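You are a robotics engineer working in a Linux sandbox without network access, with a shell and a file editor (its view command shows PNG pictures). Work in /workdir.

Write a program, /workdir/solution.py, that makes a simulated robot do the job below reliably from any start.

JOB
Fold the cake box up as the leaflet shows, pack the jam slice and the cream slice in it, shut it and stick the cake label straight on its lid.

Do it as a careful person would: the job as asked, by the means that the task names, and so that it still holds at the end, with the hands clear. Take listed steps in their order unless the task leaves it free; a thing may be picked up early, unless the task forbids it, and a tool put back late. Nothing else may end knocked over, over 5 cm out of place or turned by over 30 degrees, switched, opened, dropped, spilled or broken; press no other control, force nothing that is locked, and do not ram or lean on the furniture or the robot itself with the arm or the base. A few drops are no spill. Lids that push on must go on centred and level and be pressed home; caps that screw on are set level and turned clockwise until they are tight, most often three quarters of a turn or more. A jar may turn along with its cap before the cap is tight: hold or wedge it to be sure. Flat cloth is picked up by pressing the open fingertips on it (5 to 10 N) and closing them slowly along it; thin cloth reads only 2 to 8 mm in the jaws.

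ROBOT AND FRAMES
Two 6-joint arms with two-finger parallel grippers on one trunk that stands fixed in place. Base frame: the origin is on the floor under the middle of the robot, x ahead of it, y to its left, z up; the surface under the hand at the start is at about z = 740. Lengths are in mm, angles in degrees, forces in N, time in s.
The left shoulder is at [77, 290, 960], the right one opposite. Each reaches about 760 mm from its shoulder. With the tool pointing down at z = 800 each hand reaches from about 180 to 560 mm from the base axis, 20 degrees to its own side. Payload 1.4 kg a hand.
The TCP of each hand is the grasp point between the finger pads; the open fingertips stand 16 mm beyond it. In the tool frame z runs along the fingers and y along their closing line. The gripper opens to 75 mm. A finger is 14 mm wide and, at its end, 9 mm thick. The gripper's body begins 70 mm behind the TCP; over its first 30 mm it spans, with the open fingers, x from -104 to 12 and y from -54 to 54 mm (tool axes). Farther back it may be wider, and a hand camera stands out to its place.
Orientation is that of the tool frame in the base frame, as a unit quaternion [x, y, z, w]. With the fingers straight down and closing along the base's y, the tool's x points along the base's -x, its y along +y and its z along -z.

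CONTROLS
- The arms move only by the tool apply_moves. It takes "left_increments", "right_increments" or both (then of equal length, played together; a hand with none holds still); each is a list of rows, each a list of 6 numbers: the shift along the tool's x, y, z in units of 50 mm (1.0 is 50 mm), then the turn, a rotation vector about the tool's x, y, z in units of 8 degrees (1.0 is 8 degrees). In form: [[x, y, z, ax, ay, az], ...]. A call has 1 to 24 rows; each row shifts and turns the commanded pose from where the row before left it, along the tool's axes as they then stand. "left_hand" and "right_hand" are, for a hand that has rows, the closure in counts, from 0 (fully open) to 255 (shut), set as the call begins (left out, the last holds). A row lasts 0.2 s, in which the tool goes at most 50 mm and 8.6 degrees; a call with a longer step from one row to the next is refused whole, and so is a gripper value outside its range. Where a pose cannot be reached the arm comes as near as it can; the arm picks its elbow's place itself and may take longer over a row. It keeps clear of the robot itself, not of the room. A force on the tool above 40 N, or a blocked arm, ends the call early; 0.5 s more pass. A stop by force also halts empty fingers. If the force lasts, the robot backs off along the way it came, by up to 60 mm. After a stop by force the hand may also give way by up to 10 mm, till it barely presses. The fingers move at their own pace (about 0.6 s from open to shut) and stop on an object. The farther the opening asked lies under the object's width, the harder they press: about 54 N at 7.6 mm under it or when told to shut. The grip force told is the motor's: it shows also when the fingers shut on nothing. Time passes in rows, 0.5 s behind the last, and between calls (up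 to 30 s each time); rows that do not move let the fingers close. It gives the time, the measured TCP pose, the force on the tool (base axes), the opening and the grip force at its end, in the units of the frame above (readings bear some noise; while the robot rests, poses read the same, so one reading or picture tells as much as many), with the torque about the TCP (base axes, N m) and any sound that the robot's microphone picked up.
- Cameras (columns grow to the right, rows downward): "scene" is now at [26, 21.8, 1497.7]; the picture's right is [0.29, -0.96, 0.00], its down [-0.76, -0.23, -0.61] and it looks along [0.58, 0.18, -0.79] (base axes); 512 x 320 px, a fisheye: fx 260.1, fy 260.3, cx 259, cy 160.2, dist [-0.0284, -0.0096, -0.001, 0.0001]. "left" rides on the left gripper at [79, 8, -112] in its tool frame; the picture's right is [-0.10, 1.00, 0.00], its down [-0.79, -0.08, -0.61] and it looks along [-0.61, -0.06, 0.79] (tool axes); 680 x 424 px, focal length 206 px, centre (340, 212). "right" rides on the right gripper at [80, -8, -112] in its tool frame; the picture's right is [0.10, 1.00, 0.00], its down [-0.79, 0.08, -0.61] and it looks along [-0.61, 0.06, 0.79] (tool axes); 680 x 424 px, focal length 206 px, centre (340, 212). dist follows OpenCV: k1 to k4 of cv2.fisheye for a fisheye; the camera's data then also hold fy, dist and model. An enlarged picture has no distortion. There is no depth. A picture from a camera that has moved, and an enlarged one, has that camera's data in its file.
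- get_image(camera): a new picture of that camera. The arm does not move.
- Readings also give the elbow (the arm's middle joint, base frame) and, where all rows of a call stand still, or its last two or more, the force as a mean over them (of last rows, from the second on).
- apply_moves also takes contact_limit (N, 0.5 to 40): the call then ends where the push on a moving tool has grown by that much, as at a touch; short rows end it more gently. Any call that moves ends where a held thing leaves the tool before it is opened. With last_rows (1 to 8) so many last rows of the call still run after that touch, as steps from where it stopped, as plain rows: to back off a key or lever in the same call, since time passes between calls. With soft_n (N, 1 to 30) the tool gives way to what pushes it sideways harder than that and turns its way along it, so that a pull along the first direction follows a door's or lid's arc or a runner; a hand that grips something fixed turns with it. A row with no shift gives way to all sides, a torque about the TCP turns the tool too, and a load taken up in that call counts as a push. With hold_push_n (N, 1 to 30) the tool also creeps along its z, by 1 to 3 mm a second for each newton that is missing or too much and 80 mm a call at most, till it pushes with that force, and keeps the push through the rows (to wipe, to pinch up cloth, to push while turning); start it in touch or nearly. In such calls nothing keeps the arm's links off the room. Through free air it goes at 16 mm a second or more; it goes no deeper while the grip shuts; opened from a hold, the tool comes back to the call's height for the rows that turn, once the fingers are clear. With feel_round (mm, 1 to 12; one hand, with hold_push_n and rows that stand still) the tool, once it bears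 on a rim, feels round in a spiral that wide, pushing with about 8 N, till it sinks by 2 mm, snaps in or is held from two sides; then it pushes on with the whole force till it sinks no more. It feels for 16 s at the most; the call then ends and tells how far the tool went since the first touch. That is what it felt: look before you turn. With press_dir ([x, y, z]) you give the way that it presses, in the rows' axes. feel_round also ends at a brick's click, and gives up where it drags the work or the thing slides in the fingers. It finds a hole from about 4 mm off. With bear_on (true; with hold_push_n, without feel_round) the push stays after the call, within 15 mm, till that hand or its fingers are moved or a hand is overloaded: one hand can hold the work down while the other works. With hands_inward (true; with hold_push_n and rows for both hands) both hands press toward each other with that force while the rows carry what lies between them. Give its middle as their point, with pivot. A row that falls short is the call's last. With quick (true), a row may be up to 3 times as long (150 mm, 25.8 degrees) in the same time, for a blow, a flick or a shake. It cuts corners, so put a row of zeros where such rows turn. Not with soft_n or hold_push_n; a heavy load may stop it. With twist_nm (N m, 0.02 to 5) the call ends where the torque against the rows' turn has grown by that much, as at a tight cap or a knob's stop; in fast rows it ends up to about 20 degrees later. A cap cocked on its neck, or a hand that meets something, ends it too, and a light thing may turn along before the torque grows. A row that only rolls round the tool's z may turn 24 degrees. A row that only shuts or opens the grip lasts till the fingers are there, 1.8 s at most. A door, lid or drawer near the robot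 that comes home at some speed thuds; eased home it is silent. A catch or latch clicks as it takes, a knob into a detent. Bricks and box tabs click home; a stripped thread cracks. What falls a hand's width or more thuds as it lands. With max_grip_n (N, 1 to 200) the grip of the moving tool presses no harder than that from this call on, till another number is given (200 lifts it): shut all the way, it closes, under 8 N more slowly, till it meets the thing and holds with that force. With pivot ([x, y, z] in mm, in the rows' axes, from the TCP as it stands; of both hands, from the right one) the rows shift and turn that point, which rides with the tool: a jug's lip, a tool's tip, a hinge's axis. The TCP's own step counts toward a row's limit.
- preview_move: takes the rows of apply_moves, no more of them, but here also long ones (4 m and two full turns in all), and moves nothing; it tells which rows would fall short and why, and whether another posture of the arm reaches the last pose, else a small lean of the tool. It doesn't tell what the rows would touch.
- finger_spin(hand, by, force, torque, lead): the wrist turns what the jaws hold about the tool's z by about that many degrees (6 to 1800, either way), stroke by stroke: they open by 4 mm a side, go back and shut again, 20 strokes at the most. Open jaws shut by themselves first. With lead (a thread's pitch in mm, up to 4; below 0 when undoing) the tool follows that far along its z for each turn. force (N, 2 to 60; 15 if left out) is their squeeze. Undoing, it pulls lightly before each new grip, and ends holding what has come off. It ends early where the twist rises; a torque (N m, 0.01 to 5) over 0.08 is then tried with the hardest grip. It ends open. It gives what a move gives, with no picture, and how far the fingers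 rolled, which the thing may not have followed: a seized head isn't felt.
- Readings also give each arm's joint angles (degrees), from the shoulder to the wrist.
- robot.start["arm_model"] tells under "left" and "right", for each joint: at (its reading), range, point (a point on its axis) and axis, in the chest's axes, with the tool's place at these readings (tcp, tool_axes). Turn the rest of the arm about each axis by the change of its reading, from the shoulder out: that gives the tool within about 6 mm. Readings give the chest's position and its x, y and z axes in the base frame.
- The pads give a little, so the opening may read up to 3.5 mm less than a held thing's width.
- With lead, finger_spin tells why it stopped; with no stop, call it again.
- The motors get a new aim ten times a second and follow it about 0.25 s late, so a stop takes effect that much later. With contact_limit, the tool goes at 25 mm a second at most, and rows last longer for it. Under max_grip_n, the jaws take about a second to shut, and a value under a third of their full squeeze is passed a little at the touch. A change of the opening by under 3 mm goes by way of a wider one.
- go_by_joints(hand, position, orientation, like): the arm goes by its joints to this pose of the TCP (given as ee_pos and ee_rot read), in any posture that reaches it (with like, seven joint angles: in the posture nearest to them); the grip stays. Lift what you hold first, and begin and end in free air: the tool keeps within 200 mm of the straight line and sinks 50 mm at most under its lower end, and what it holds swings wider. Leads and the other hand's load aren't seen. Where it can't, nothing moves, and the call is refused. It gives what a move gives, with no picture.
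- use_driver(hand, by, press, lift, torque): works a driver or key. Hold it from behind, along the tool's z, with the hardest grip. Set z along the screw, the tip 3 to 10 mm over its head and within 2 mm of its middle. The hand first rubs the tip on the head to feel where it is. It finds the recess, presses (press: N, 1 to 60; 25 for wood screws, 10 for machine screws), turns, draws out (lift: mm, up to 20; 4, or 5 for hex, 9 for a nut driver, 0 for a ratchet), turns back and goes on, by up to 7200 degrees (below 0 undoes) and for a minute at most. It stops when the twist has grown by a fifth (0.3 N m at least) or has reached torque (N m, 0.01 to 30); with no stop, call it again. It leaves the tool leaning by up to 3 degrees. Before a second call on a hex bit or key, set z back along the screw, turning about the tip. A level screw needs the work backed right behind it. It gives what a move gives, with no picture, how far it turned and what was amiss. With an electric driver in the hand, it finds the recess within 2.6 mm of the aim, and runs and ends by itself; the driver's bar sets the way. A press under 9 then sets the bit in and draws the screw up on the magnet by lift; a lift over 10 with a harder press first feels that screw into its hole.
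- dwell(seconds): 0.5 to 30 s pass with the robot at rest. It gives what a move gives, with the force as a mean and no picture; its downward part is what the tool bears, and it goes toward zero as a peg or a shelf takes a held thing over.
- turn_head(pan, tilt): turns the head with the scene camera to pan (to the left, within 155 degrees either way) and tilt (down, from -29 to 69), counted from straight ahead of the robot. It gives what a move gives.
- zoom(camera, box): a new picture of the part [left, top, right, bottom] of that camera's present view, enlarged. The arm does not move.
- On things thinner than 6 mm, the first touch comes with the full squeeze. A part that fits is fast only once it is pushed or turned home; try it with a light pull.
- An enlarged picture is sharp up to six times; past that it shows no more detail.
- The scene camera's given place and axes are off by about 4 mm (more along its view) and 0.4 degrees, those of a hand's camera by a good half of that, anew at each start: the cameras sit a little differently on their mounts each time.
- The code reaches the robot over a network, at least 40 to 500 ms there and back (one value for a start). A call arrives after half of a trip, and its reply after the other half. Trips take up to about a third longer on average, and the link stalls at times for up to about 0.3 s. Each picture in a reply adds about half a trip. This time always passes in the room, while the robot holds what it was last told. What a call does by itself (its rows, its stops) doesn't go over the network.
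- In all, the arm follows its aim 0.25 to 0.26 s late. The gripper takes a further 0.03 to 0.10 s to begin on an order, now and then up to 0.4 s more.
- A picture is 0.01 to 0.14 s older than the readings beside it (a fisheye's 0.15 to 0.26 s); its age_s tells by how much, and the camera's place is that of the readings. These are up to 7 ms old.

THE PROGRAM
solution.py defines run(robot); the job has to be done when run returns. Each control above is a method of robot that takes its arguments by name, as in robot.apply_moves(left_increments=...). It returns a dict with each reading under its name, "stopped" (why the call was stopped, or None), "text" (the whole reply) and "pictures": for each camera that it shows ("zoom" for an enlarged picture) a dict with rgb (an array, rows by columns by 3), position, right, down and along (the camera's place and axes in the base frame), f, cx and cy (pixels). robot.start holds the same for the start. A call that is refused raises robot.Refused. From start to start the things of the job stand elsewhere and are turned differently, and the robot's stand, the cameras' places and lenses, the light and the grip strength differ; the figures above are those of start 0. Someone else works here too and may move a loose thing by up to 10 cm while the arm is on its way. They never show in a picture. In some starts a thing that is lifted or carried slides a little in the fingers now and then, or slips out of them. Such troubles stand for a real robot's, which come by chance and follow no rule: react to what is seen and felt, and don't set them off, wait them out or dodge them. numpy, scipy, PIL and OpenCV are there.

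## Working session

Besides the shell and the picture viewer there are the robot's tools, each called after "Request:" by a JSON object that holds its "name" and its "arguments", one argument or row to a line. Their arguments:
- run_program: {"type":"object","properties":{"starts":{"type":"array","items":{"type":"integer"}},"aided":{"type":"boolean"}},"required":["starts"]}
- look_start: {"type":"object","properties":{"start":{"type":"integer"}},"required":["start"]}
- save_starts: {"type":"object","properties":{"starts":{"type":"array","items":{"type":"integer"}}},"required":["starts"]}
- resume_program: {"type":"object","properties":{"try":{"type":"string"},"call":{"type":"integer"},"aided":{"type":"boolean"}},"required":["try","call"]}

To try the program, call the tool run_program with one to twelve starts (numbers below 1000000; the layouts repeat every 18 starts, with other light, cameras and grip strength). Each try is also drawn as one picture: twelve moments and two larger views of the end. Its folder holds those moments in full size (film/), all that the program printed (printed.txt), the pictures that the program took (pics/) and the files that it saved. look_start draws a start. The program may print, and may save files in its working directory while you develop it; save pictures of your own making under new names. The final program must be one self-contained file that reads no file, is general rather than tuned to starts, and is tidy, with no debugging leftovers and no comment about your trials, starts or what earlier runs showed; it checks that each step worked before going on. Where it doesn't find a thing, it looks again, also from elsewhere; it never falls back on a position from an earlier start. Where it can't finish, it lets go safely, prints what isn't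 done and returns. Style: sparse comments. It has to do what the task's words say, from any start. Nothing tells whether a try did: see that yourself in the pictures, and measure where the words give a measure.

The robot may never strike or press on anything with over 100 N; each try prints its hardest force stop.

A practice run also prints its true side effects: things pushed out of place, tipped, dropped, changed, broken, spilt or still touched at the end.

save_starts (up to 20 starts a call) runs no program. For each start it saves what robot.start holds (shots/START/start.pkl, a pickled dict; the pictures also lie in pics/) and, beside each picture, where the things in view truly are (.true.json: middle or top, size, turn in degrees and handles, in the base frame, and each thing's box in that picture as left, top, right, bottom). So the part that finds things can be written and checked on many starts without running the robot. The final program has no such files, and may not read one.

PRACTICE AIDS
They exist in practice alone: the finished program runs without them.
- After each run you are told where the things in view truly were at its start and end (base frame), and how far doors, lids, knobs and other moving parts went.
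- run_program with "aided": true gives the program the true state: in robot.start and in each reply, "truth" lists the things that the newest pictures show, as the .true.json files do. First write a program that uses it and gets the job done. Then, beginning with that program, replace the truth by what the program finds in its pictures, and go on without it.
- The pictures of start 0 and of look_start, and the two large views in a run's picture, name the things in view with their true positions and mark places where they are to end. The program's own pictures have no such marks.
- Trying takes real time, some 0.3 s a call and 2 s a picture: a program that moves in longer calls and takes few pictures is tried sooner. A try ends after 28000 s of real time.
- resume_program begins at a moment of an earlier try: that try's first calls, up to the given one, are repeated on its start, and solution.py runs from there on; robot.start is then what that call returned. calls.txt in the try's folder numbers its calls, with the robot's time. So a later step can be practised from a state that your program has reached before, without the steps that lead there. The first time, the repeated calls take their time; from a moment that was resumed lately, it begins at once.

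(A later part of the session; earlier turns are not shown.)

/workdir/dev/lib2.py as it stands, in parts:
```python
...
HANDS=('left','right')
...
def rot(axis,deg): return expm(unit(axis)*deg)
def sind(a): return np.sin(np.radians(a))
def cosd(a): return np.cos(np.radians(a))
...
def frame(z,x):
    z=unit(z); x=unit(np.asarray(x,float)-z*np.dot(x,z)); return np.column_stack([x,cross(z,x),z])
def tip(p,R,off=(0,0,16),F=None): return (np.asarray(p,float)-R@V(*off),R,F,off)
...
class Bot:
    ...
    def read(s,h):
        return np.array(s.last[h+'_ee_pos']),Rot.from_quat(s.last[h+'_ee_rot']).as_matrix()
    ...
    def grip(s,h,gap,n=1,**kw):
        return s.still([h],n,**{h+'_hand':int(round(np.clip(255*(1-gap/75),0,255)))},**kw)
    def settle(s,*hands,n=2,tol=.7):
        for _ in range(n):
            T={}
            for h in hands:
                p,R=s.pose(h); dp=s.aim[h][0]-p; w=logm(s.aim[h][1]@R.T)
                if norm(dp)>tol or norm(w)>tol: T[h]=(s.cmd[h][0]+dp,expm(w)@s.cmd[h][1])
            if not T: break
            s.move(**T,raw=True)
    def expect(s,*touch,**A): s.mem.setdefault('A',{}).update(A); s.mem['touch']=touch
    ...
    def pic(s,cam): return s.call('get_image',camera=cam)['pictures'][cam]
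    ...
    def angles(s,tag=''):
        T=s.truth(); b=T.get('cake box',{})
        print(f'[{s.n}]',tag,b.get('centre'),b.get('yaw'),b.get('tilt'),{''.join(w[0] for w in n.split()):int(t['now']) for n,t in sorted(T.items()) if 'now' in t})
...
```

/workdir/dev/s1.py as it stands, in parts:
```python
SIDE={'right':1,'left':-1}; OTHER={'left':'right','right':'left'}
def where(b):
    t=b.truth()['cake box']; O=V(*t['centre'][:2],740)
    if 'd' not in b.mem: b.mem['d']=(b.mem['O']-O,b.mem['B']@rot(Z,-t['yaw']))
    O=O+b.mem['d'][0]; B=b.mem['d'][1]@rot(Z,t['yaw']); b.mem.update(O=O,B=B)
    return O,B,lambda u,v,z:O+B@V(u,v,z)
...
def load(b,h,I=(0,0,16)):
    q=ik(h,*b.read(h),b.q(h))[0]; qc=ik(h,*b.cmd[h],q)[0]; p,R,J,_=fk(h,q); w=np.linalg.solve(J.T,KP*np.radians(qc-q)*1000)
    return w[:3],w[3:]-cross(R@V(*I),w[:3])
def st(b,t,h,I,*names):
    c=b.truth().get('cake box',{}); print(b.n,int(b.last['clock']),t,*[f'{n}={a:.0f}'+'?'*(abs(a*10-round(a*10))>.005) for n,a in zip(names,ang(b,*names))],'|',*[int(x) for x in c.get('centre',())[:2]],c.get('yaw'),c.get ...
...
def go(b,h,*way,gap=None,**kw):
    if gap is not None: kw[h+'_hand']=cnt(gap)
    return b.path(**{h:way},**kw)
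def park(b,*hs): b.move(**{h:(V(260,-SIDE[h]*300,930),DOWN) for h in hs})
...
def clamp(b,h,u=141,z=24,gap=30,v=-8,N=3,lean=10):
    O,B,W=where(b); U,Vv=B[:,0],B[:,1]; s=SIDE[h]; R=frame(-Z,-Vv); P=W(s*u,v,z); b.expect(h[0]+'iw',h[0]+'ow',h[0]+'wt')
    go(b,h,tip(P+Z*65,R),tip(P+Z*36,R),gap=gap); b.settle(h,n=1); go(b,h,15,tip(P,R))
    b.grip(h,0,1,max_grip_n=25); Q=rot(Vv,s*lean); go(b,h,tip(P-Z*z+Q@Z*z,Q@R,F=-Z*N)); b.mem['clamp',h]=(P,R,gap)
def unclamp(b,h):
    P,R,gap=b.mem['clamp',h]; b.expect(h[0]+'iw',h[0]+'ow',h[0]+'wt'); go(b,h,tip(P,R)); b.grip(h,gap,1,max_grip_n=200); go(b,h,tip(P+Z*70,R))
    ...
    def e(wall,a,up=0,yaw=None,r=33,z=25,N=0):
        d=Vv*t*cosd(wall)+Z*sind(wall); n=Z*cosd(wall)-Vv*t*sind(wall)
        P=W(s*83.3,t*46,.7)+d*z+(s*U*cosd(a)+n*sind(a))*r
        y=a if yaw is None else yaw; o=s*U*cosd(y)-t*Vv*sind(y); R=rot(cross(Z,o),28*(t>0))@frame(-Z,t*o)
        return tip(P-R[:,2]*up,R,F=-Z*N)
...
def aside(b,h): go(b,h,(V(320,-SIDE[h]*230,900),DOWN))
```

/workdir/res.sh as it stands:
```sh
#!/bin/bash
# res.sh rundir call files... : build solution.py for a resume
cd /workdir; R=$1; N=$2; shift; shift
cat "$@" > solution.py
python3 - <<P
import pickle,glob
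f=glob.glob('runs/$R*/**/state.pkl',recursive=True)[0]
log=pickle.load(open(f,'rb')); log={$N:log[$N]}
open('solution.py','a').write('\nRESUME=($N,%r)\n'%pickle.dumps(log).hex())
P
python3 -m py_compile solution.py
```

```bash
cd /workdir; python3 - <<'P'
import pickle
H=pickle.load(open('runs/057_start3/hist.pkl','rb'))
for h in H:
    t=h[4]['text']
    if 'click' in t or 'sound' in t or 'heard' in t: print(h[0],[l for l in t.split('\n') if 'click' in l or 'sound' in l or 'heard' in l])
print(H[-1][4]['text'][:1500])
print(H[-5][4]['text'][:1500])
for t in H[-1][4]['truth']: print(t)
P
grep -rn "click" runs/055*/printed.txt | head
```

```text
taken
clock: 355.1
left_ee_pos: [363.3, 79.9, 760.3]
left_ee_rot: [0.009, 0.994, -0.01, 0.106]
left_force: [-0.5, -0.4, 1.9]
left_mean force: [0.29, -0.48, 2.97]
left_moment: [0.03, 0.1, -0.04]
left_finger_gap: 18.2
left_gripper_force: 0.1
left_joint angles: [34.9, 36.5, 0.0, 108.8, 23.9, 95.9, 33.4]
left_elbow: [205.9, 198.4, 1174.1]
right_ee_pos: [349.0, -42.2, 758.5]
right_ee_rot: [0.06, 0.981, 0.183, 0.027]
right_force: [-1.9, 0.9, 9.7]
right_mean force: [-1.34, 0.79, 10.0]
right_moment: [-0.05, 0.02, -0.04]
right_finger_gap: 0.0
right_gripper_force: 35.2
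right_joint angles: [31.1, 37.5, 0.0, 112.8, 14.7, 74.6, 40.2]
right_elbow: [215.5, -204.6, 1167.8]
left joints allow a turn about the tool's z of: [160.0, -80.0]
chest position: [-0.1, -0.1, 959.9]
chest axes: [[1.0, 0.0, 0.0001], [0.0, 1.0, 0.0], [-0.0001, 0.0, 1.0]]
head pan, tilt: [0.1, 62.0]
{'name': 'cake box', 'centre': [369.0, -4.0, 741.0], 'size': [171.0, 92.0, 2.0], 'yaw': -91.0, 'tilt': 0, 'foot_top_z': [740.0, 742.0]}
{'name': 'jam slice', 'centre': [337.0, 356.0, 753.0], 'size': [70.0, 42.0, 27.0], 'yaw': -1.0, 'tilt': 0, 'foot_top_z': [740.0, 767.0]}
{'name': 'cake box inside', 'top': [373.0, -4.0, 742.0], 'size': [132.0, 66.0], 'yaw': -91.0}
{'name': 'cream slice', 'centre': [621.0, 228.0, 753.0], 'size': [70.0, 42.0, 27.0], 'yaw': -139.0, 'tilt': 0, 'foot_top_z': [740.0, 767.0]}
{'name': 'cake label', 'centre': [468.0, -371.0, 815.0], 'size': [48.0, 70.0, 0.0], 'yaw': -108.0, 'tilt': 0, 'foot_top_z': [815.0, 816.0]}
{'name': 'cake box left wall top', 'centre': [371.0, 80.0, 793.0], 'moves': 'turns', 'axis': [1.0, -0.02, 0.0], 'pivot': [371.0, 83.0, 793.0], 'now': 88.7, 'shut_open': [90.0, 0.0]}
{'name': 'cake box right wall top', 'centre': [367.0, -88.0, 793.0], 'moves': 'turns', 'axis': [-1.0, 0.02, 0.0], 'pivot': [367.0, -90.0, 793.0], 'now': 88.3, 'shut_open': [90.0, 0.0]}
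{'name': 'cake box left front ear', 'centre': [334.0, 81.0, 771.0], 'handles': [[348.0, 81.0, 773.0]], 'moves': 'turns', 'axis': [0.38, -0.01, -0.92], 'pivot': [315.0, 81.0, 765.0], 'now': 89.0, 'shut_open': [90.0, 0.0]}
{'name': 'cake box right front ear', 'centre': [330.0, -87.0, 771.0], 'handles': [[345.0, -87.0, 773.0]], 'moves': 'turns', 'axis': [-0.38, 0.01, 0.92], 'pivot': [311.0, -86.0, 765.0], 'now': 89.0, 'shut_open': [90.0, 0.0]}
{'name': 'cake box left outer wall', 'centre': [371.0, 82.0, 767.0], 'moves': 'turns', 'axis': [1.0, -0.02, 0.0], 'pivot': [371.0, 82.0, 741.0], 'now': 89.1, 'shut_open': [90.0, 0.0]}
{'name': 'cake box right outer wall', 'centre': [367.0, -90.0, 767.0], 'moves': 'turns', 'axis': [-1.0, 0.02, 0.0], 'pivot': [367.0, -90.0, 741.0], 'now': 89.1, 'shut_open': [90.0, 0.0]}
{'name': 'cake box left inner wall', 'centre': [371.0, 77.0, 768.0], 'handles': [[371.0, 77.0, 750.0]], 'moves': 'turns', 'axis': [1.0, -0.02, 0.0], 'pivot': [371.0, 78.0, 793.0], 'now': 90.5, 'shut_open': [90.0, 0.0]}
{'name': 'cake box right inner wall', 'centre': [367.0, -85.0, 768.0], 'handles': [[367.0, -84.0, 750.0]], 'moves': 'turns', 'axis': [-1.0, 0.02, 0.0], 'pivot': [367.0, -86.0, 793.0], 'now': 90.9, 'shut_open': [90.0, 0.0]}
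{'name': 'cake box left back ear', 'centre': [409.0, 79.0, 771.0], 'handles': [[394.0, 80.0, 774.0]], 'moves': 'turns', 'axis': [0.41, -0.01, 0.91], 'pivot': [428.0, 78.0, 765.0], 'now': 88.9, 'shut_open': [90.0, 0.0]}
{'name': 'cake box right back ear', 'centre': [405.0, -88.0, 771.0], 'handles': [[391.0, -88.0, 774.0]], 'moves': 'turns', 'axis': [-0.41, 0.01, -0.91], 'pivot': [424.0, -88.0, 765.0], 'now': 89.0, 'shut_open': [90.0, 0.0]}
{'name': 'label feeder', 'centre': [513.0, -386.0, 777.0], 'size': [120.0, 118.0, 75.0], 'yaw': -108.0, 'tilt': 0, 'foot_top_z': [740.0, 815.0]}
5:  [114] ['heard: click', 'stopped in row 3 (right hand): the held thing left the tool; the commanded pose is now the measured one']
```

View /workdir/runs/057_start3/film/11_360s.png

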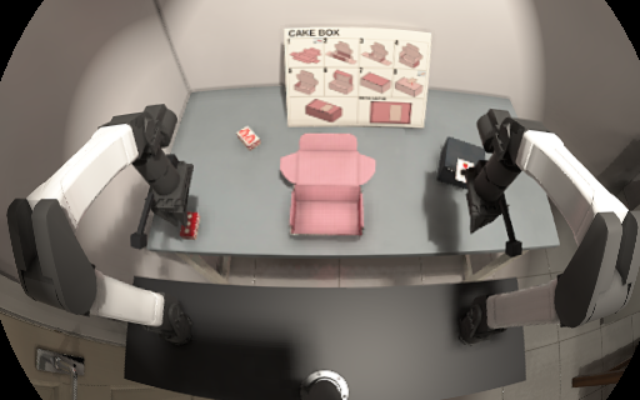

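```bash
cd /workdir; cat runs/055*/printed.txt; cat dev/ha.py; python3 - <<'P'
import pickle,glob
import numpy as np
for r in ('055','057'):
  H=pickle.load(open(glob.glob(f'runs/{r}*/hist.pkl')[0],'rb'))
  for h in H:
    T={''.join(w[0] for w in t['name'].replace('cake box ','').split()):t['now'] for t in h[4].get('truth',[]) if 'now' in t}
    for s in 'rl':
      if all(s+k in T for k in('ow','wt','iw')) and T[s+'iw']>50 and (r=='055' or 176<h[0]<188 or h[0]>200):
        a,b,c=np.radians(np.cumsum([T[s+k] for k in('ow','wt','iw')]))
        print(r,h[0],s,[T[s+k] for k in('ow','wt','iw')],'tab u %.2f z %.2f'%(85.6+52.3*np.cos(a)+4.7*np.cos(b)+52.6*np.cos(c),.75+52.3*np.sin(a)+4.7*np.sin(b)+52.6*np.sin(c)),'click' in h[4]['text'])
P
```

```text
101 down [0.2, 0.0, 0.1, 0.1, 0.2, 92.5, 1.3] ([388.0, -4.0, 741.0], -90.0, 0) [133.1  -5.6   1.1] [-6.7  2.3 -5.1]
106 tilt [0.2, 0.0, 0.1, 0.101, 87.1, 79.3, 1.3] ([388.0, -4.0, 741.0], -90.0, 0) [88.9 -4.7 42.7] [ 0.5 -0.3 -1.3]
112 27 90.0 143.7 9.2 tab [58.9  2.4] gap 28.4 5.4 [388.0, -4.0, 741.0] [71.1 -7.   3.6]
113 18 89.7 92.4 72.5 tab [67.2  2.2] gap 19.3 7.4 [388.0, -4.0, 741.0] [74.9 -6.7  4.4]
  [114] ['heard: click', 'stopped in row 3 (right hand): the held thing left the tool; the commanded pose is now the measured one']
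114 14 83.0 95.1 84.2 tab [80.2  0.7] gap 14.6 0.4 [388.0, -2.0, 741.0] [84.1 -6.6  4.4]
115 11 81.0 97.9 82.6 tab [81.3  0.5] gap 14.2 0.8 [389.0, 1.0, 741.0] [81.6 -6.6  3.7]
116 8 87.0 98.5 82.9 tab [82.2 -0.1] gap 7.5 0.0 [388.0, -1.0, 742.0] [81.1 -6.3  5.7]
117 7 86.9 98.5 82.9 tab [82.2 -0. ] gap 7.5 0.7 [388.0, -1.0, 742.0] [81.  -6.1  5.9]
118 6.3 87.9 98.2 83.3 tab [82.3 -0.1] gap 6.5 4.4 [388.0, -1.0, 742.0] [80.7 -6.   5.9]
119 5.6 87.7 98.1 83.3 tab [82.2 -0.1] gap 6.5 4.4 [388.0, -1.0, 742.0] [80.9 -5.8  6.2]
120 5 87.9 97.5 83.9 tab [82.2 -0. ] gap 6.4 7.8 [388.0, -1.0, 742.0] [80.7 -5.6  6.3]
121 8 88.6 97.5 83.9 tab [82.2 -0.1] gap 6.3 7.9 [386.0, -4.0, 741.0] [ 82.9 -10.    3.2]
122 14 88.7 97.5 83.9 tab [82.2 -0.1] gap 6.3 7.4 [386.0, -4.0, 741.0] [ 82.8 -10.5   2.3]
123 9 85.9 98.9 82.5 tab [82.2 -0. ] gap 8.7 0.7 [387.0, -3.0, 741.0] [82.  -7.8  4.7]
124 up 85.6 99.5 79.9 tab [80.3  0.1] gap 8.7 0.1 [387.0, -2.0, 742.0] [81.7 -7.8 34.7]
125 shut 88.9 97.4 83.2 tab [81.5 -0.1] gap 6.1 11.8 [387.0, -4.0, 742.0] [82.4 -6.6 36.5]
126 12 89.0 97.5 83.9 tab [82.2 -0.1] gap 6.0 11.3 [385.0, -5.0, 741.0] [84.1 -9.7 32.7]
127 22 88.6 97.6 83.8 tab [82.2 -0.1] gap 6.4 9.5 [384.0, -5.0, 741.0] [ 85.7 -13.4  17.7]
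129 open [0.2, 0.1, 0.2, 0.1, 76.6, 97.7, 81.5] ([385.0, -3.0, 742.0], -90.0, 1) [120.3 -10.9  30.2] [0.8 0.5 2.6]
130 rest [0.2, 0.1, 0.2, 0.101, 48.0, 83.0, 52.8] ([386.0, 0.0, 741.0], -90.0, 0) [118.2  -6.2  87.3] [ 0.4 -0.7  0.9]
[133]  [386.0, 0.0, 741.0] -90.0 0 {'lbe': 1, 'lfe': 1, 'liw': 3, 'low': 0, 'lwt': 78, 'rbe': 0, 'rfe': 0, 'riw': 52, 'row': 48, 'rwt': 83}
import pickle,glob,sys,numpy as np
h=pickle.load(open(glob.glob(f'runs/{sys.argv[1]}*/hist.pkl')[0],'rb')); a,z=int(sys.argv[2]),int(sys.argv[3]); N=sys.argv[4:]
for e in h:
    if a<=e[0]<=z:
        r=e[4]; T={''.join(w[0] for w in t['name'].replace('cake box ','').split()):t.get('now') for t in r.get('truth',[])}
        bx=[(t['centre'],t['yaw']) for t in r.get('truth',[]) if t['name']=='cake box']
        print(e[0],e[1][:5],r.get('clock'),[T.get(n) for n in N],bx,r.get('left_ee_pos'),r.get('right_ee_pos'))
055 113 r [89.7, 92.4, 72.5] tab u 67.21 z 2.17 False
055 114 r [83.0, 95.1, 84.2] tab u 80.23 z 0.69 True
055 115 r [81.0, 97.9, 82.6] tab u 81.31 z 0.47 False
055 116 r [87.0, 98.5, 82.9] tab u 82.19 z -0.05 False
055 117 r [86.9, 98.5, 82.9] tab u 82.19 z -0.05 False
055 118 r [87.9, 98.2, 83.3] tab u 82.29 z -0.08 False
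055 119 r [87.7, 98.1, 83.3] tab u 82.20 z -0.06 False
055 120 r [87.9, 97.5, 83.9] tab u 82.19 z -0.02 False
055 121 r [88.6, 97.5, 83.9] tab u 82.20 z -0.07 False
055 122 r [88.7, 97.5, 83.9] tab u 82.21 z -0.07 False
055 123 r [85.9, 98.9, 82.5] tab u 82.18 z -0.02 False
055 124 r [85.6, 99.5, 79.9] tab u 80.35 z 0.08 False
055 125 r [88.9, 97.4, 83.2] tab u 81.47 z -0.07 False
055 126 r [89.0, 97.5, 83.9] tab u 82.21 z -0.09 False
055 127 r [88.6, 97.6, 83.8] tab u 82.21 z -0.07 False
055 128 r [85.8, 97.6, 83.7] tab u 82.08 z 0.10 False
055 129 r [76.6, 97.7, 81.5] tab u 80.14 z 1.10 False
055 130 r [48.0, 83.0, 52.8] tab u 65.03 z 39.68 False
055 131 r [48.0, 83.0, 52.8] tab u 65.03 z 39.68 False
055 132 r [48.0, 83.0, 52.8] tab u 65.03 z 39.68 False
055 133 r [48.0, 83.0, 52.8] tab u 65.03 z 39.68 False
057 179 r [88.3, 79.6, 62.3] tab u 48.89 z 13.60 False
057 180 r [88.7, 79.0, 79.6] tab u 61.90 z 5.51 False
057 181 r [89.3, 80.1, 88.6] tab u 70.68 z 2.46 False
057 182 r [89.3, 75.5, 99.1] tab u 76.11 z 1.98 False
057 183 r [90.0, 81.5, 98.0] tab u 80.49 z 1.15 False
057 184 r [89.4, 83.5, 95.6] tab u 80.11 z 1.05 False
057 185 r [89.1, 85.0, 94.2] tab u 80.19 z 0.95 False
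057 186 r [89.1, 85.2, 93.9] tab u 80.09 z 0.94 False
057 187 r [89.1, 85.2, 93.9] tab u 80.09 z 0.94 False
057 201 r [89.1, 87.6, 91.6] tab u 80.17 z 0.74 False
057 202 r [89.1, 87.7, 91.5] tab u 80.17 z 0.73 False
057 202 l [89.0, 89.4, 51.6] tab u 48.00 z 12.88 False
057 203 r [89.1, 87.7, 91.5] tab u 80.17 z 0.73 False
057 203 l [90.2, 88.7, 67.2] tab u 59.41 z 5.05 False
057 204 r [89.1, 87.9, 91.3] tab u 80.17 z 0.71 False
057 204 l [88.8, 85.7, 80.6] tab u 68.49 z 2.66 False
057 205 r [89.1, 88.0, 91.2] tab u 80.17 z 0.70 False
057 205 l [89.0, 86.5, 81.8] tab u 70.26 z 2.10 False
057 206 r [89.1, 88.1, 91.1] tab u 80.17 z 0.70 False
057 206 l [89.1, 72.3, 107.0] tab u 80.50 z 1.96 False
057 207 r [89.1, 88.2, 91.1] tab u 80.26 z 0.69 False
057 207 l [89.1, 88.2, 91.6] tab u 80.72 z 0.67 False
057 208 r [89.1, 88.2, 91.0] tab u 80.17 z 0.69 False
057 208 l [89.1, 88.4, 90.8] tab u 80.17 z 0.67 False
057 209 r [89.1, 88.3, 90.9] tab u 80.17 z 0.68 False
057 209 l [89.1, 88.7, 90.5] tab u 80.16 z 0.65 False
057 210 r [89.1, 88.3, 90.9] tab u 80.17 z 0.68 False
057 210 l [89.1, 88.7, 90.5] tab u 80.16 z 0.65 False
057 211 r [89.1, 88.3, 90.9] tab u 80.17 z 0.68 False
057 211 l [89.1, 88.7, 90.5] tab u 80.16 z 0.65 False
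057 212 r [89.1, 88.3, 90.9] tab u 80.17 z 0.68 False
057 212 l [89.1, 88.7, 90.5] tab u 80.16 z 0.65 False
```

```bash
cd /workdir; ls pics | head -80; ls runs | tail -70 | tr '\n' ' '
```

```text
all_scene.png
m.png
rect.png
z.png
002_start1 003_start4 004_start8 005_start3 006_start3 007_start2 008_start2 009_start2 010_start8 011_start8 012_start8 013_start3 014_start3 015_start3 016_start3 017_start3 018_start3 019_start3 020_start3 021_start3 022_start3 023_start3 024_start3 025_start3 026_start3 027_start3 028_start3 029_start2 030_start2 031_start2 032_start2 033_start2 034_start2 035_start3 036_start3 037_start3 038_start3 039_start3 040_start3 041_start3 042_start3 043_start3 044_start3 045_start3 046_start3 047_start3 048_start3 049_start3 050_start3 051_start3 052_start3 053_start3 054_start3 055_start3 056_start3 057_start3 
```

```bash
cd /workdir; cat > dev/s2.py <<'E'
def grasp_wall(b,h,v=-15):
    clamp(b,h,u=83,z=26,gap=28,v=v,N=3,lean=0)
def tuckpose(b,h,u=45,side=20):
    O,B,W=where(b); U,Vv=B[:,0],B[:,1]; s=SIDE[h]; e=lambda a:Vv*cosd(a)+Z*sind(a)
    def z(be,th,ps,P=0,Ft=0,d=22,out=0):
        R=rot(U,ps-90)@rot(Vv,s*side)@frame(-Z,s*U)
        return tip(W(s*u,46,.7)+52*e(be)+89.6*e(th)+d*e(ps)-R[:,2]*out,R,F=-P*e(th)+Ft*e(th+90))
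    return z
def crease(b,h,H,o,n,R,a0,top,names,r=30,gap=36):
    """fold the flap that points along o from its hinge H toward n, the panel ending between the jaws"""
    I=(0,0,16); c=lambda a,k,back=0:tip(H+r*(o*cosd(a)+n*sind(a))-n*k-R[:,2]*back,R)
    go(b,h,c(a0-25,gap/2+8,50),30,c(a0-25,gap/2+8),gap=gap); b.settle(h,n=1)
    go(b,h,10,*[c(a,gap/2+8) for a in(20,45,70)],c(95,gap/2+9)); st(b,95,h,I,*names)
    go(b,h,10,tip(H-o*16+n*3,R),tip(H-o*32,R)); b.settle(h,n=1); st(b,'in',h,I,*names)
    b.grip(h,32*np.tan(np.radians(180-top))+1.5,2); st(b,top,h,I,*names)
def uncrease(b,h,H,o,n,R,names,gap=36):
    go(b,h,12,tip(H-o*25,R),tip(H+o*8+n*3,R),30,tip(H+o*45+n*3-R[:,2]*20,R),gap=gap); st(b,'out',h,(0,0,16),*names)
def wingargs(b,h):
    O,B,W=where(b); U,Vv=B[:,0],B[:,1]; s=SIDE[h]
    return W(s*77.3,46,102),s*U,-Vv,rot(Vv,s*55)@frame(-Z,s*U)
E
cat > dev/e35.py <<'E'
def main(b):
    I=(0,0,16); nm=('fw','bw','l','tf','llw','rlw'); b.expect(fw=67,bw=66,l=-46,tf=35,**{s+n:90 for s in'lr' for n in('ow','wt','iw','fe','be')})
    O,B,W=where(b); U,Vv=B[:,0],B[:,1]; h='right'; R=frame(-Z,-Vv); b.expect('rwt','row','riw')
    go(b,h,tip(W(83,-4,100),R),tip(W(83,-4,60),R),gap=0); b.settle(h)
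    for N,lean in((6,0),(12,0),(12,-8)):
        go(b,h,8,tip(W(83,-4,54),rot(Vv,lean)@R,F=-Z*N),hold=2); st(b,('press',N,lean),h,I,'row','rwt','riw')
    go(b,h,15,tip(W(83,-4,60),R),tip(W(100,-4,110),R)); st(b,'up',h,I,'row','rwt','riw')
    aside(b,h); grasp_wall(b,'left'); z=tuckpose(b,h); b.expect('tf','l')
    go(b,h,z(66,20,100,out=75),z(66,20,100,out=45),gap=70); b.settle(h,n=1); go(b,h,15,z(66,20,100,d=18)); b.grip(h,0,1,max_grip_n=30); st(b,'grip',h,I,*nm)
    for p in((80,30,100,2),(94,45,100,3),(94,70,100,2),(92,92,100,2,2)):
        go(b,h,15,z(*p)); st(b,p,h,I,*nm)
    b.settle(h,n=1); b.expect(bw=90,l=0,tf=10); unclamp(b,'left'); b.expect('llw','l'); a=wingargs(b,'left')
    crease(b,'left',*a,0,160,nm); uncrease(b,'left',*a,nm); b.expect('tf',llw=82)
    b.grip(h,30,1,max_grip_n=200); go(b,h,z(90,90,100,out=50)); st(b,'let go',h,I,*nm); aside(b,h)
    park(b,*HANDS); b.pic('scene'); b.angles()
E
./res.sh 057 212 dev/lib2.py dev/card.py dev/s1.py dev/s2.py dev/e35.py; python3 dev/fake.py 057 212 2>&1 | tail -40; cat dev/geo2.py
```

```text
221 ['run:139', 'main:309', 'grasp_wall:283', 'clamp:248', 'go:185'] {'l>lfe': (-1, 'up21', 0)}
223 ['run:139', 'main:310', 'go:185'] {'P arms': (-12, 0, 'arm1', 'body')}
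224 ['run:139', 'main:310', 'go:185'] {'arms': (-4, 3, 'arm1', 'body')}
225 ['run:139', 'main:310', 'grip:112', 'still:110'] {'arms': (-4, 0, 'arm1', 'body')}
225 ['run:139', 'main:312', 'go:185'] {'P arms': (-12, 0, 'arm1', 'body')}
226 ['run:139', 'main:312', 'go:185'] {'arms': (-8, 1, 'arm1', 'body')}
226 ['run:139', 'main:312', 'go:185'] {'P arms': (-10, 0, 'arm1', 'body')}
227 ['run:139', 'main:312', 'go:185'] {'arms': (-7, 0, 'arm1', 'body')}
227 ['run:139', 'main:312', 'go:185'] {'P arms': (0, 0, 'arm1', 'body')}
228 ['run:139', 'main:312', 'go:185'] {'arms': (2, 0, 'arm1', 'body')}
228 ['run:139', 'main:312', 'go:185'] {'P arms': (1, 0, 'arm1', 'body')}
229 ['run:139', 'main:312', 'go:185'] {'arms': (4, 0, 'arm1', 'body')}
229 ['run:139', 'main:313', 'unclamp:250', 'go:185'] {'l>l': (-10, 'up131', 0), 'l>tf': (-16, 'up151', 0), 'l>lfe': (-1, 'up9', 0), 'l>llw': (-6, 'up131', 0), 'P arms': (2, 0, 'arm1', 'body')}
231 ['run:139', 'main:313', 'unclamp:250', 'go:185'] {'l>l': (-1, 'up68', 0), 'l>tf': (-16, 'up131', 0), 'l>llw': (-1, 'up76', 0), 'P arms': (1, 0, 'arm1', 'body')}
232 ['run:139', 'main:314', 'crease:293', 'go:185'] {'l>tf': (-2, 'up60', 0)}
dry run done
def links(h,q):
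    m=V(1,1 if h=='left' else -1,1); pts=JP*m; ax=JA*(m if h=='left' else -m); R=np.eye(3); F=[]
    for j in range(6):
        Q=expm(ax[j]*(q[j]-Q0[j])); o=pts[j].copy()
        pts[j:]=(pts[j:]-o)@Q.T+o; ax[j:]=ax[j:]@Q.T; R=Q@R
        F.append((o,R*m))
    return F[2:]
WR=[(0,0,0,0,40),(0,60,0,30,38),(0,120,0,50,36),(0,180,5,55,37),(0,245,0,60,35),(1,1,-35,-13,30),(1,1,20,0,30),(1,63,1,-50,39),(1,68,-5,-76,34),(1,74,0,-81,31),(2,-31,-10,-6,27),(2,-45,-3,-16,31),(2,20,8,5,43)]
BODY=[(x,y,z,5) for x in np.linspace(-101,8,8) for y in np.linspace(-48,48,7) for z in(-76,-98) if abs(y)<(45 if x<-90 else 99)]+[(-44,0,-115,32),(-44,0,-135,32)]+[(79+a,b,-112+c,8) for a in(-10,10) for b in(-12,12) for c in(-12,8)]+[(52,0,-122,9),(25,0,-115,9)]
FING=[(x,y,z,3) for z in np.linspace(13,-68,10) for x in np.linspace(4.5,-4.5-.8*(13-z),5) for y in(3,5+.06*(13-z))]
def spheres(h,q,gap):
    F=links(h,q); p,R=fk(h,q)[:2]; W=np.array([[*(F[l][0]+F[l][1]@V(x,y,z)),r] for l,x,y,z,r in WR])
    f=np.array(FING); T=np.vstack([BODY,f+(0,gap/2,0,0),(f+(0,gap/2,0,0))*(1,-1,1,1)])
    return np.vstack([W,np.c_[p+T[:,:3]@R.T,T[:,3]]])
def clear(a,b):
    d=np.linalg.norm(a[:,None,:3]-b[None,:,:3],axis=-1)-a[:,3][:,None]-b[:,3]; i,j=np.unravel_index(d.argmin(),d.shape); return d[i,j],part(i),part(j)
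def part(i): return 'arm%d'%WR[i][0] if i<len(WR) else 'cam' if len(WR)+len(BODY)-10<=i<len(WR)+len(BODY) else 'body' if i<len(WR)+len(BODY) else 'fing'
def deck(a):
    d=np.hypot(np.maximum(a[:,0]-166,0),np.maximum(a[:,2]-866,0))-a[:,3]; return d.min(),part(d.argmin())
FTIP=[(x,y,z,1.5) for z in np.linspace(14.5,-68,22) for x in np.linspace(6,-6-.8*(14.5-z),int(3+(14.5-z)/7)) for y in(1.5,6.5+.12*(14.5-z))]
def hand_cloud(p,R,gap):
    f=np.array(FTIP); T=np.vstack([BODY,f+(0,gap/2,0,0),(f+(0,gap/2,0,0))*(1,-1,1,1)])
    return p+T[:,:3]@R.T,T
def card_hits(p,R,gap,O,B,A,margin=2,skip=8):
    P,T=hand_cloud(p,R,gap); P=(P-O)@B; out={}
    for name,(Q,t) in fold(A).items():
        poly=np.array(PANELS[name][3],float); L=(P-t)@Q; a=poly; d=np.roll(poly,-1,0)-a; ok=(d**2).sum(1)>0; a,d=a[ok],d[ok]
        w=L[:,None,:2]-a; s=np.clip((w*d).sum(-1)/(d*d).sum(-1),0,1); e=np.linalg.norm(w-s[...,None]*d,axis=-1).min(1)
        cr=((a[:,1]>L[:,1:2])!=(a[:,1]+d[:,1]>L[:,1:2]))&(w[...,0]<w[...,1]*d[:,0]/np.where(d[:,1]==0,1e-9,d[:,1])); e[cr.sum(1)%2==1]=0
        D=np.hypot(e,L[:,2])-.75-T[:,3]; D[T[:,2]>16-skip]=99; i=D.argmin()
        if D[i]<margin: out[name]=(int(round(D[i])),'up%d'%(16-T[i,2]))
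    return out
```

```bash
cd /workdir; python3 - <<'E'
s=open('dev/s2.py').read()
a=s.index('def tuckpose')
s='''def hold_front(b,h,w0=80,u=48,lean=35):
    O,B,W=where(b); U,Vv=B[:,0],B[:,1]; s=SIDE[h]; b.expect('fw')
    def f(w,out=0,N=0):
        R=rot(U,90-w)@rot(Vv,s*lean)@frame(-Z,s*U)
        return tip(W(s*u,-46-28*cosd(w),28*sind(w))-R[:,2]*out+Z*out*.3,R,F=-Z*N)
    go(b,h,f(w0,65),f(w0,32),gap=30); b.settle(h,n=1); go(b,h,15,f(w0)); b.grip(h,0,1,max_grip_n=30)
    go(b,h,10,f(w0,0,4),f(93,0,5),f(91,0,3),turn=4); b.expect(fw=90); b.mem['front',h]=[f(90),f(88,35),f(88,70)]
def free_front(b,h):
    w=b.mem['front',h]; b.expect('fw'); go(b,h,w[0]); b.grip(h,24,1,max_grip_n=200); go(b,h,25,*w[1:])
'''+s[a:]
open('dev/s2.py','w').write(s)
s=open('dev/e35.py').read()
s=s.replace("grasp_wall(b,'left');","hold_front(b,'left',67); st(b,'front',h,I,*nm);").replace("unclamp(b,'left');","free_front(b,'left'); go(b,'left',tip(W(-170,-30,110),wingargs(b,'left')[3])); st(b,'free',h,I,*nm);")
open('dev/e35.py','w').write(s)
E
./res.sh 057 212 dev/lib2.py dev/card.py dev/s1.py dev/s2.py dev/e35.py; python3 dev/fake.py 057 212 2>&1 | tail -40
```

```text
dry run done
```

Request:
{"name": "resume_program", "arguments": {
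  "try": "057_start3",
  "call": 212,
  "aided": true
}}

```text
start 3: the program ran to its end; ended at 418 s after 38 calls; force stops 0; side effects: none; picture: runs/058_start3/film.png
truly, at the start (base frame, mm): cake box middle [407.0, -41.0, 741.0], turned -89.0 degrees; jam slice middle [354.0, 199.0, 753.0], turned -63.0 degrees; cake box inside top [411.0, -41.0, 742.0], turned -89.0 degrees; cream slice middle [621.0, 228.0, 753.0], turned -139.0 degrees; cake label middle [468.0, -371.0, 815.0], turned -108.0 degrees; cake box right front ear middle [339.0, -145.0, 741.0], turned to -0.0 degrees (shut 90.0, open 0.0); cake box left front ear middle [335.0, 61.0, 741.0], turned to -0.0 degrees (shut 90.0, open 0.0); cake box right outer wall middle [409.0, -153.0, 741.0], turned to -0.0 degrees (shut 90.0, open 0.0); cake box right wall top middle [409.0, -181.0, 741.0], turned to -0.0 degrees (shut 90.0, open 0.0); cake box front wall middle [335.0, -42.0, 741.0], turned to 0.0 degrees (shut 90.0, open 0.0); cake box right inner wall middle [410.0, -209.0, 741.0], turned to -0.0 degrees (shut 90.0, open 0.0); cake box left outer wall middle [405.0, 71.0, 741.0], turned to -0.0 degrees (shut 90.0, open 0.0); cake box left wall top middle [405.0, 99.0, 741.0], turned to -0.0 degrees (shut 90.0, open 0.0); cake box left inner wall middle [404.0, 127.0, 741.0], turned to -0.0 degrees (shut 90.0, open 0.0); cake box right back ear middle [479.0, -143.0, 741.0], turned to 0.0 degrees (shut 90.0, open 0.0); cake box left back ear middle [475.0, 63.0, 741.0], turned to 0.0 degrees (shut 90.0, open 0.0)
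truly, at the end (base frame, mm): cake box middle [419.0, -11.0, 767.0], turned -92.0 degrees; jam slice middle [337.0, 356.0, 753.0], turned -1.0 degrees; cream slice middle [621.0, 228.0, 753.0], turned -139.0 degrees; cake label middle [468.0, -371.0, 815.0], turned -108.0 degrees; cake box left inner wall middle [442.0, 131.0, 792.0], turned to 1.3 degrees (shut 90.0, open 0.0); cake box left wall top middle [427.0, 127.0, 769.0], turned to 78.3 degrees (shut 90.0, open 0.0); cake box right front ear middle [404.0, -94.0, 809.0], turned to 88.1 degrees (shut 90.0, open 0.0); cake box left front ear middle [411.0, 78.0, 809.0], turned to 76.0 degrees (shut 90.0, open 0.0); cake box left outer wall middle [424.0, 101.0, 767.0], turned to 0.7 degrees (shut 90.0, open 0.0); cake box right wall top middle [445.0, -99.0, 811.0], turned to 65.5 degrees (shut 90.0, open 0.0); cake box right outer wall middle [430.0, -99.0, 788.0], turned to 86.0 degrees (shut 90.0, open 0.0); label feeder middle [513.0, -386.0, 777.0], turned -108.0 degrees; cake box right inner wall middle [440.0, -74.0, 802.0], turned to 54.8 degrees (shut 90.0, open 0.0); cake box left back ear middle [474.0, 80.0, 767.0], turned to 59.0 degrees (shut 90.0, open 0.0); cake box front wall middle [389.0, -10.0, 817.0], turned to 75.1 degrees (shut 90.0, open 0.0); cake box right lid wing middle [542.0, -113.0, 753.0], turned to -0.9 degrees (shut 90.0, open 0.0)
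truly, parts that move: cake box right front ear turns from 90 (shut) to 0 (open) degrees: -0 at the start, -9.8 to 148.9 on the way, 88.1 at the end; cake box left front ear turns from 90 (shut) to 0 (open) degrees: -0 at the start, -9.8 to 149.2 on the way, 76 at the end; cake box right outer wall turns from 90 (shut) to 0 (open) degrees: -0 at the start, -1.8 to 90.2 on the way, 86 at the end; cake box right wall top turns from 90 (shut) to 0 (open) degrees: -0 at the start, -0 to 65.5 on the way, 65.5 at the end; cake box front wall turns from 90 (shut) to 0 (open) degrees: 0 at the start, 0 to 91 on the way, 75.1 at the end; cake box right inner wall turns from 90 (shut) to 0 (open) degrees: -0 at the start, -0 to 112 on the way, 54.8 at the end; cake box left outer wall turns from 90 (shut) to 0 (open) degrees: -0 at the start, -1 to 1 on the way, 0.7 at the end; cake box left wall top turns from 90 (shut) to 0 (open) degrees: -0 at the start, -0 to 100.9 on the way, 78.3 at the end
216 364 ('press', 6, 0) row=87 rwt=88? riw=56 | 371 -6 -91.0 28 [103 -17  30] [ 5 -5  6]
217 366 ('press', 12, 0) row=87 rwt=88? riw=56 | 371 -7 -89.0 20 [109 -21  19] [ 3 -4  5]
218 367 ('press', 12, -8) row=87 rwt=88? riw=56 | 378 7 -92.0 25 [103 -16  15] [ 3 -5  7]
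219 369 up row=86 rwt=88? riw=55 | 382 7 -92.0 34 [113 -14  93] [ 13 -16   5]
225 380 front fw=75 bw=64 l=-46? tf=35? llw=-1? rlw=-1? | 411 -11 -90.0 34 [246 -61 144] [ 17 -20  -6]
229 389 grip fw=75 bw=64? l=-46 tf=36 llw=-1? rlw=-1 | 411 -11 -90.0 34 [ 56 140  70] [ 36 -76  -9]
230 390 (80, 30, 100, 2) fw=75 bw=64 l=-46 tf=36? llw=-1? rlw=-1 | 411 -11 -90.0 34 [ 59 107  79] [ 26 -52  -3]
231 391 (94, 45, 100, 3) fw=75 bw=64 l=-46? tf=36? llw=-1? rlw=-1 | 411 -11 -90.0 34 [61 73 94] [ 20 -37  -1]
232 392 (94, 70, 100, 2) fw=75 bw=64 l=-46? tf=36? llw=-1? rlw=-1? | 411 -11 -90.0 34 [ 56  52 120] [ 22 -36  -3]
233 393 (92, 92, 100, 2, 2) fw=75 bw=64 l=-46? tf=36? llw=-1? rlw=-1? | 411 -11 -90.0 34 [ 58  11 126] [ 24 -33  -3]
238 399 free fw=75 bw=64 l=-46? tf=36? llw=-1? rlw=-1? | 419 -11 -92.0 34 [ 40  28 159] [ 26 -31  -5]
241 404 95 fw=75 bw=64 l=-46? tf=36? llw=-1 rlw=-1? | 419 -11 -92.0 34 [-70  53 123] [ 1 12  0]
243 406 in fw=75 bw=64 l=-46? tf=36? llw=-1 rlw=-1? | 419 -11 -92.0 34 [-42  46 100] [ 4 19 -1]
244 408 160 fw=75 bw=64 l=-46? tf=36? llw=-1 rlw=-1? | 419 -11 -92.0 34 [-43  47 100] [ 4 19 -1]
245 410 out fw=75 bw=64? l=-46? tf=36? llw=-1 rlw=-1? | 419 -11 -92.0 34 [-135   54  127] [ 4 -5  0]
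247 411 let go fw=75 bw=64? l=-46? tf=36? llw=-1 rlw=-1? | 419 -11 -92.0 34 [ 59  22 187] [ 29 -33 -11]
[250]  [419.0, -11.0, 767.0] -92.0 34 {'fw': 75, 'lbe': 59, 'lfe': 76, 'liw': 1, 'low': 0, 'lwt': 78, 'rbe': 87, 'rfe': 88, 'riw': 54, 'row': 86}
```

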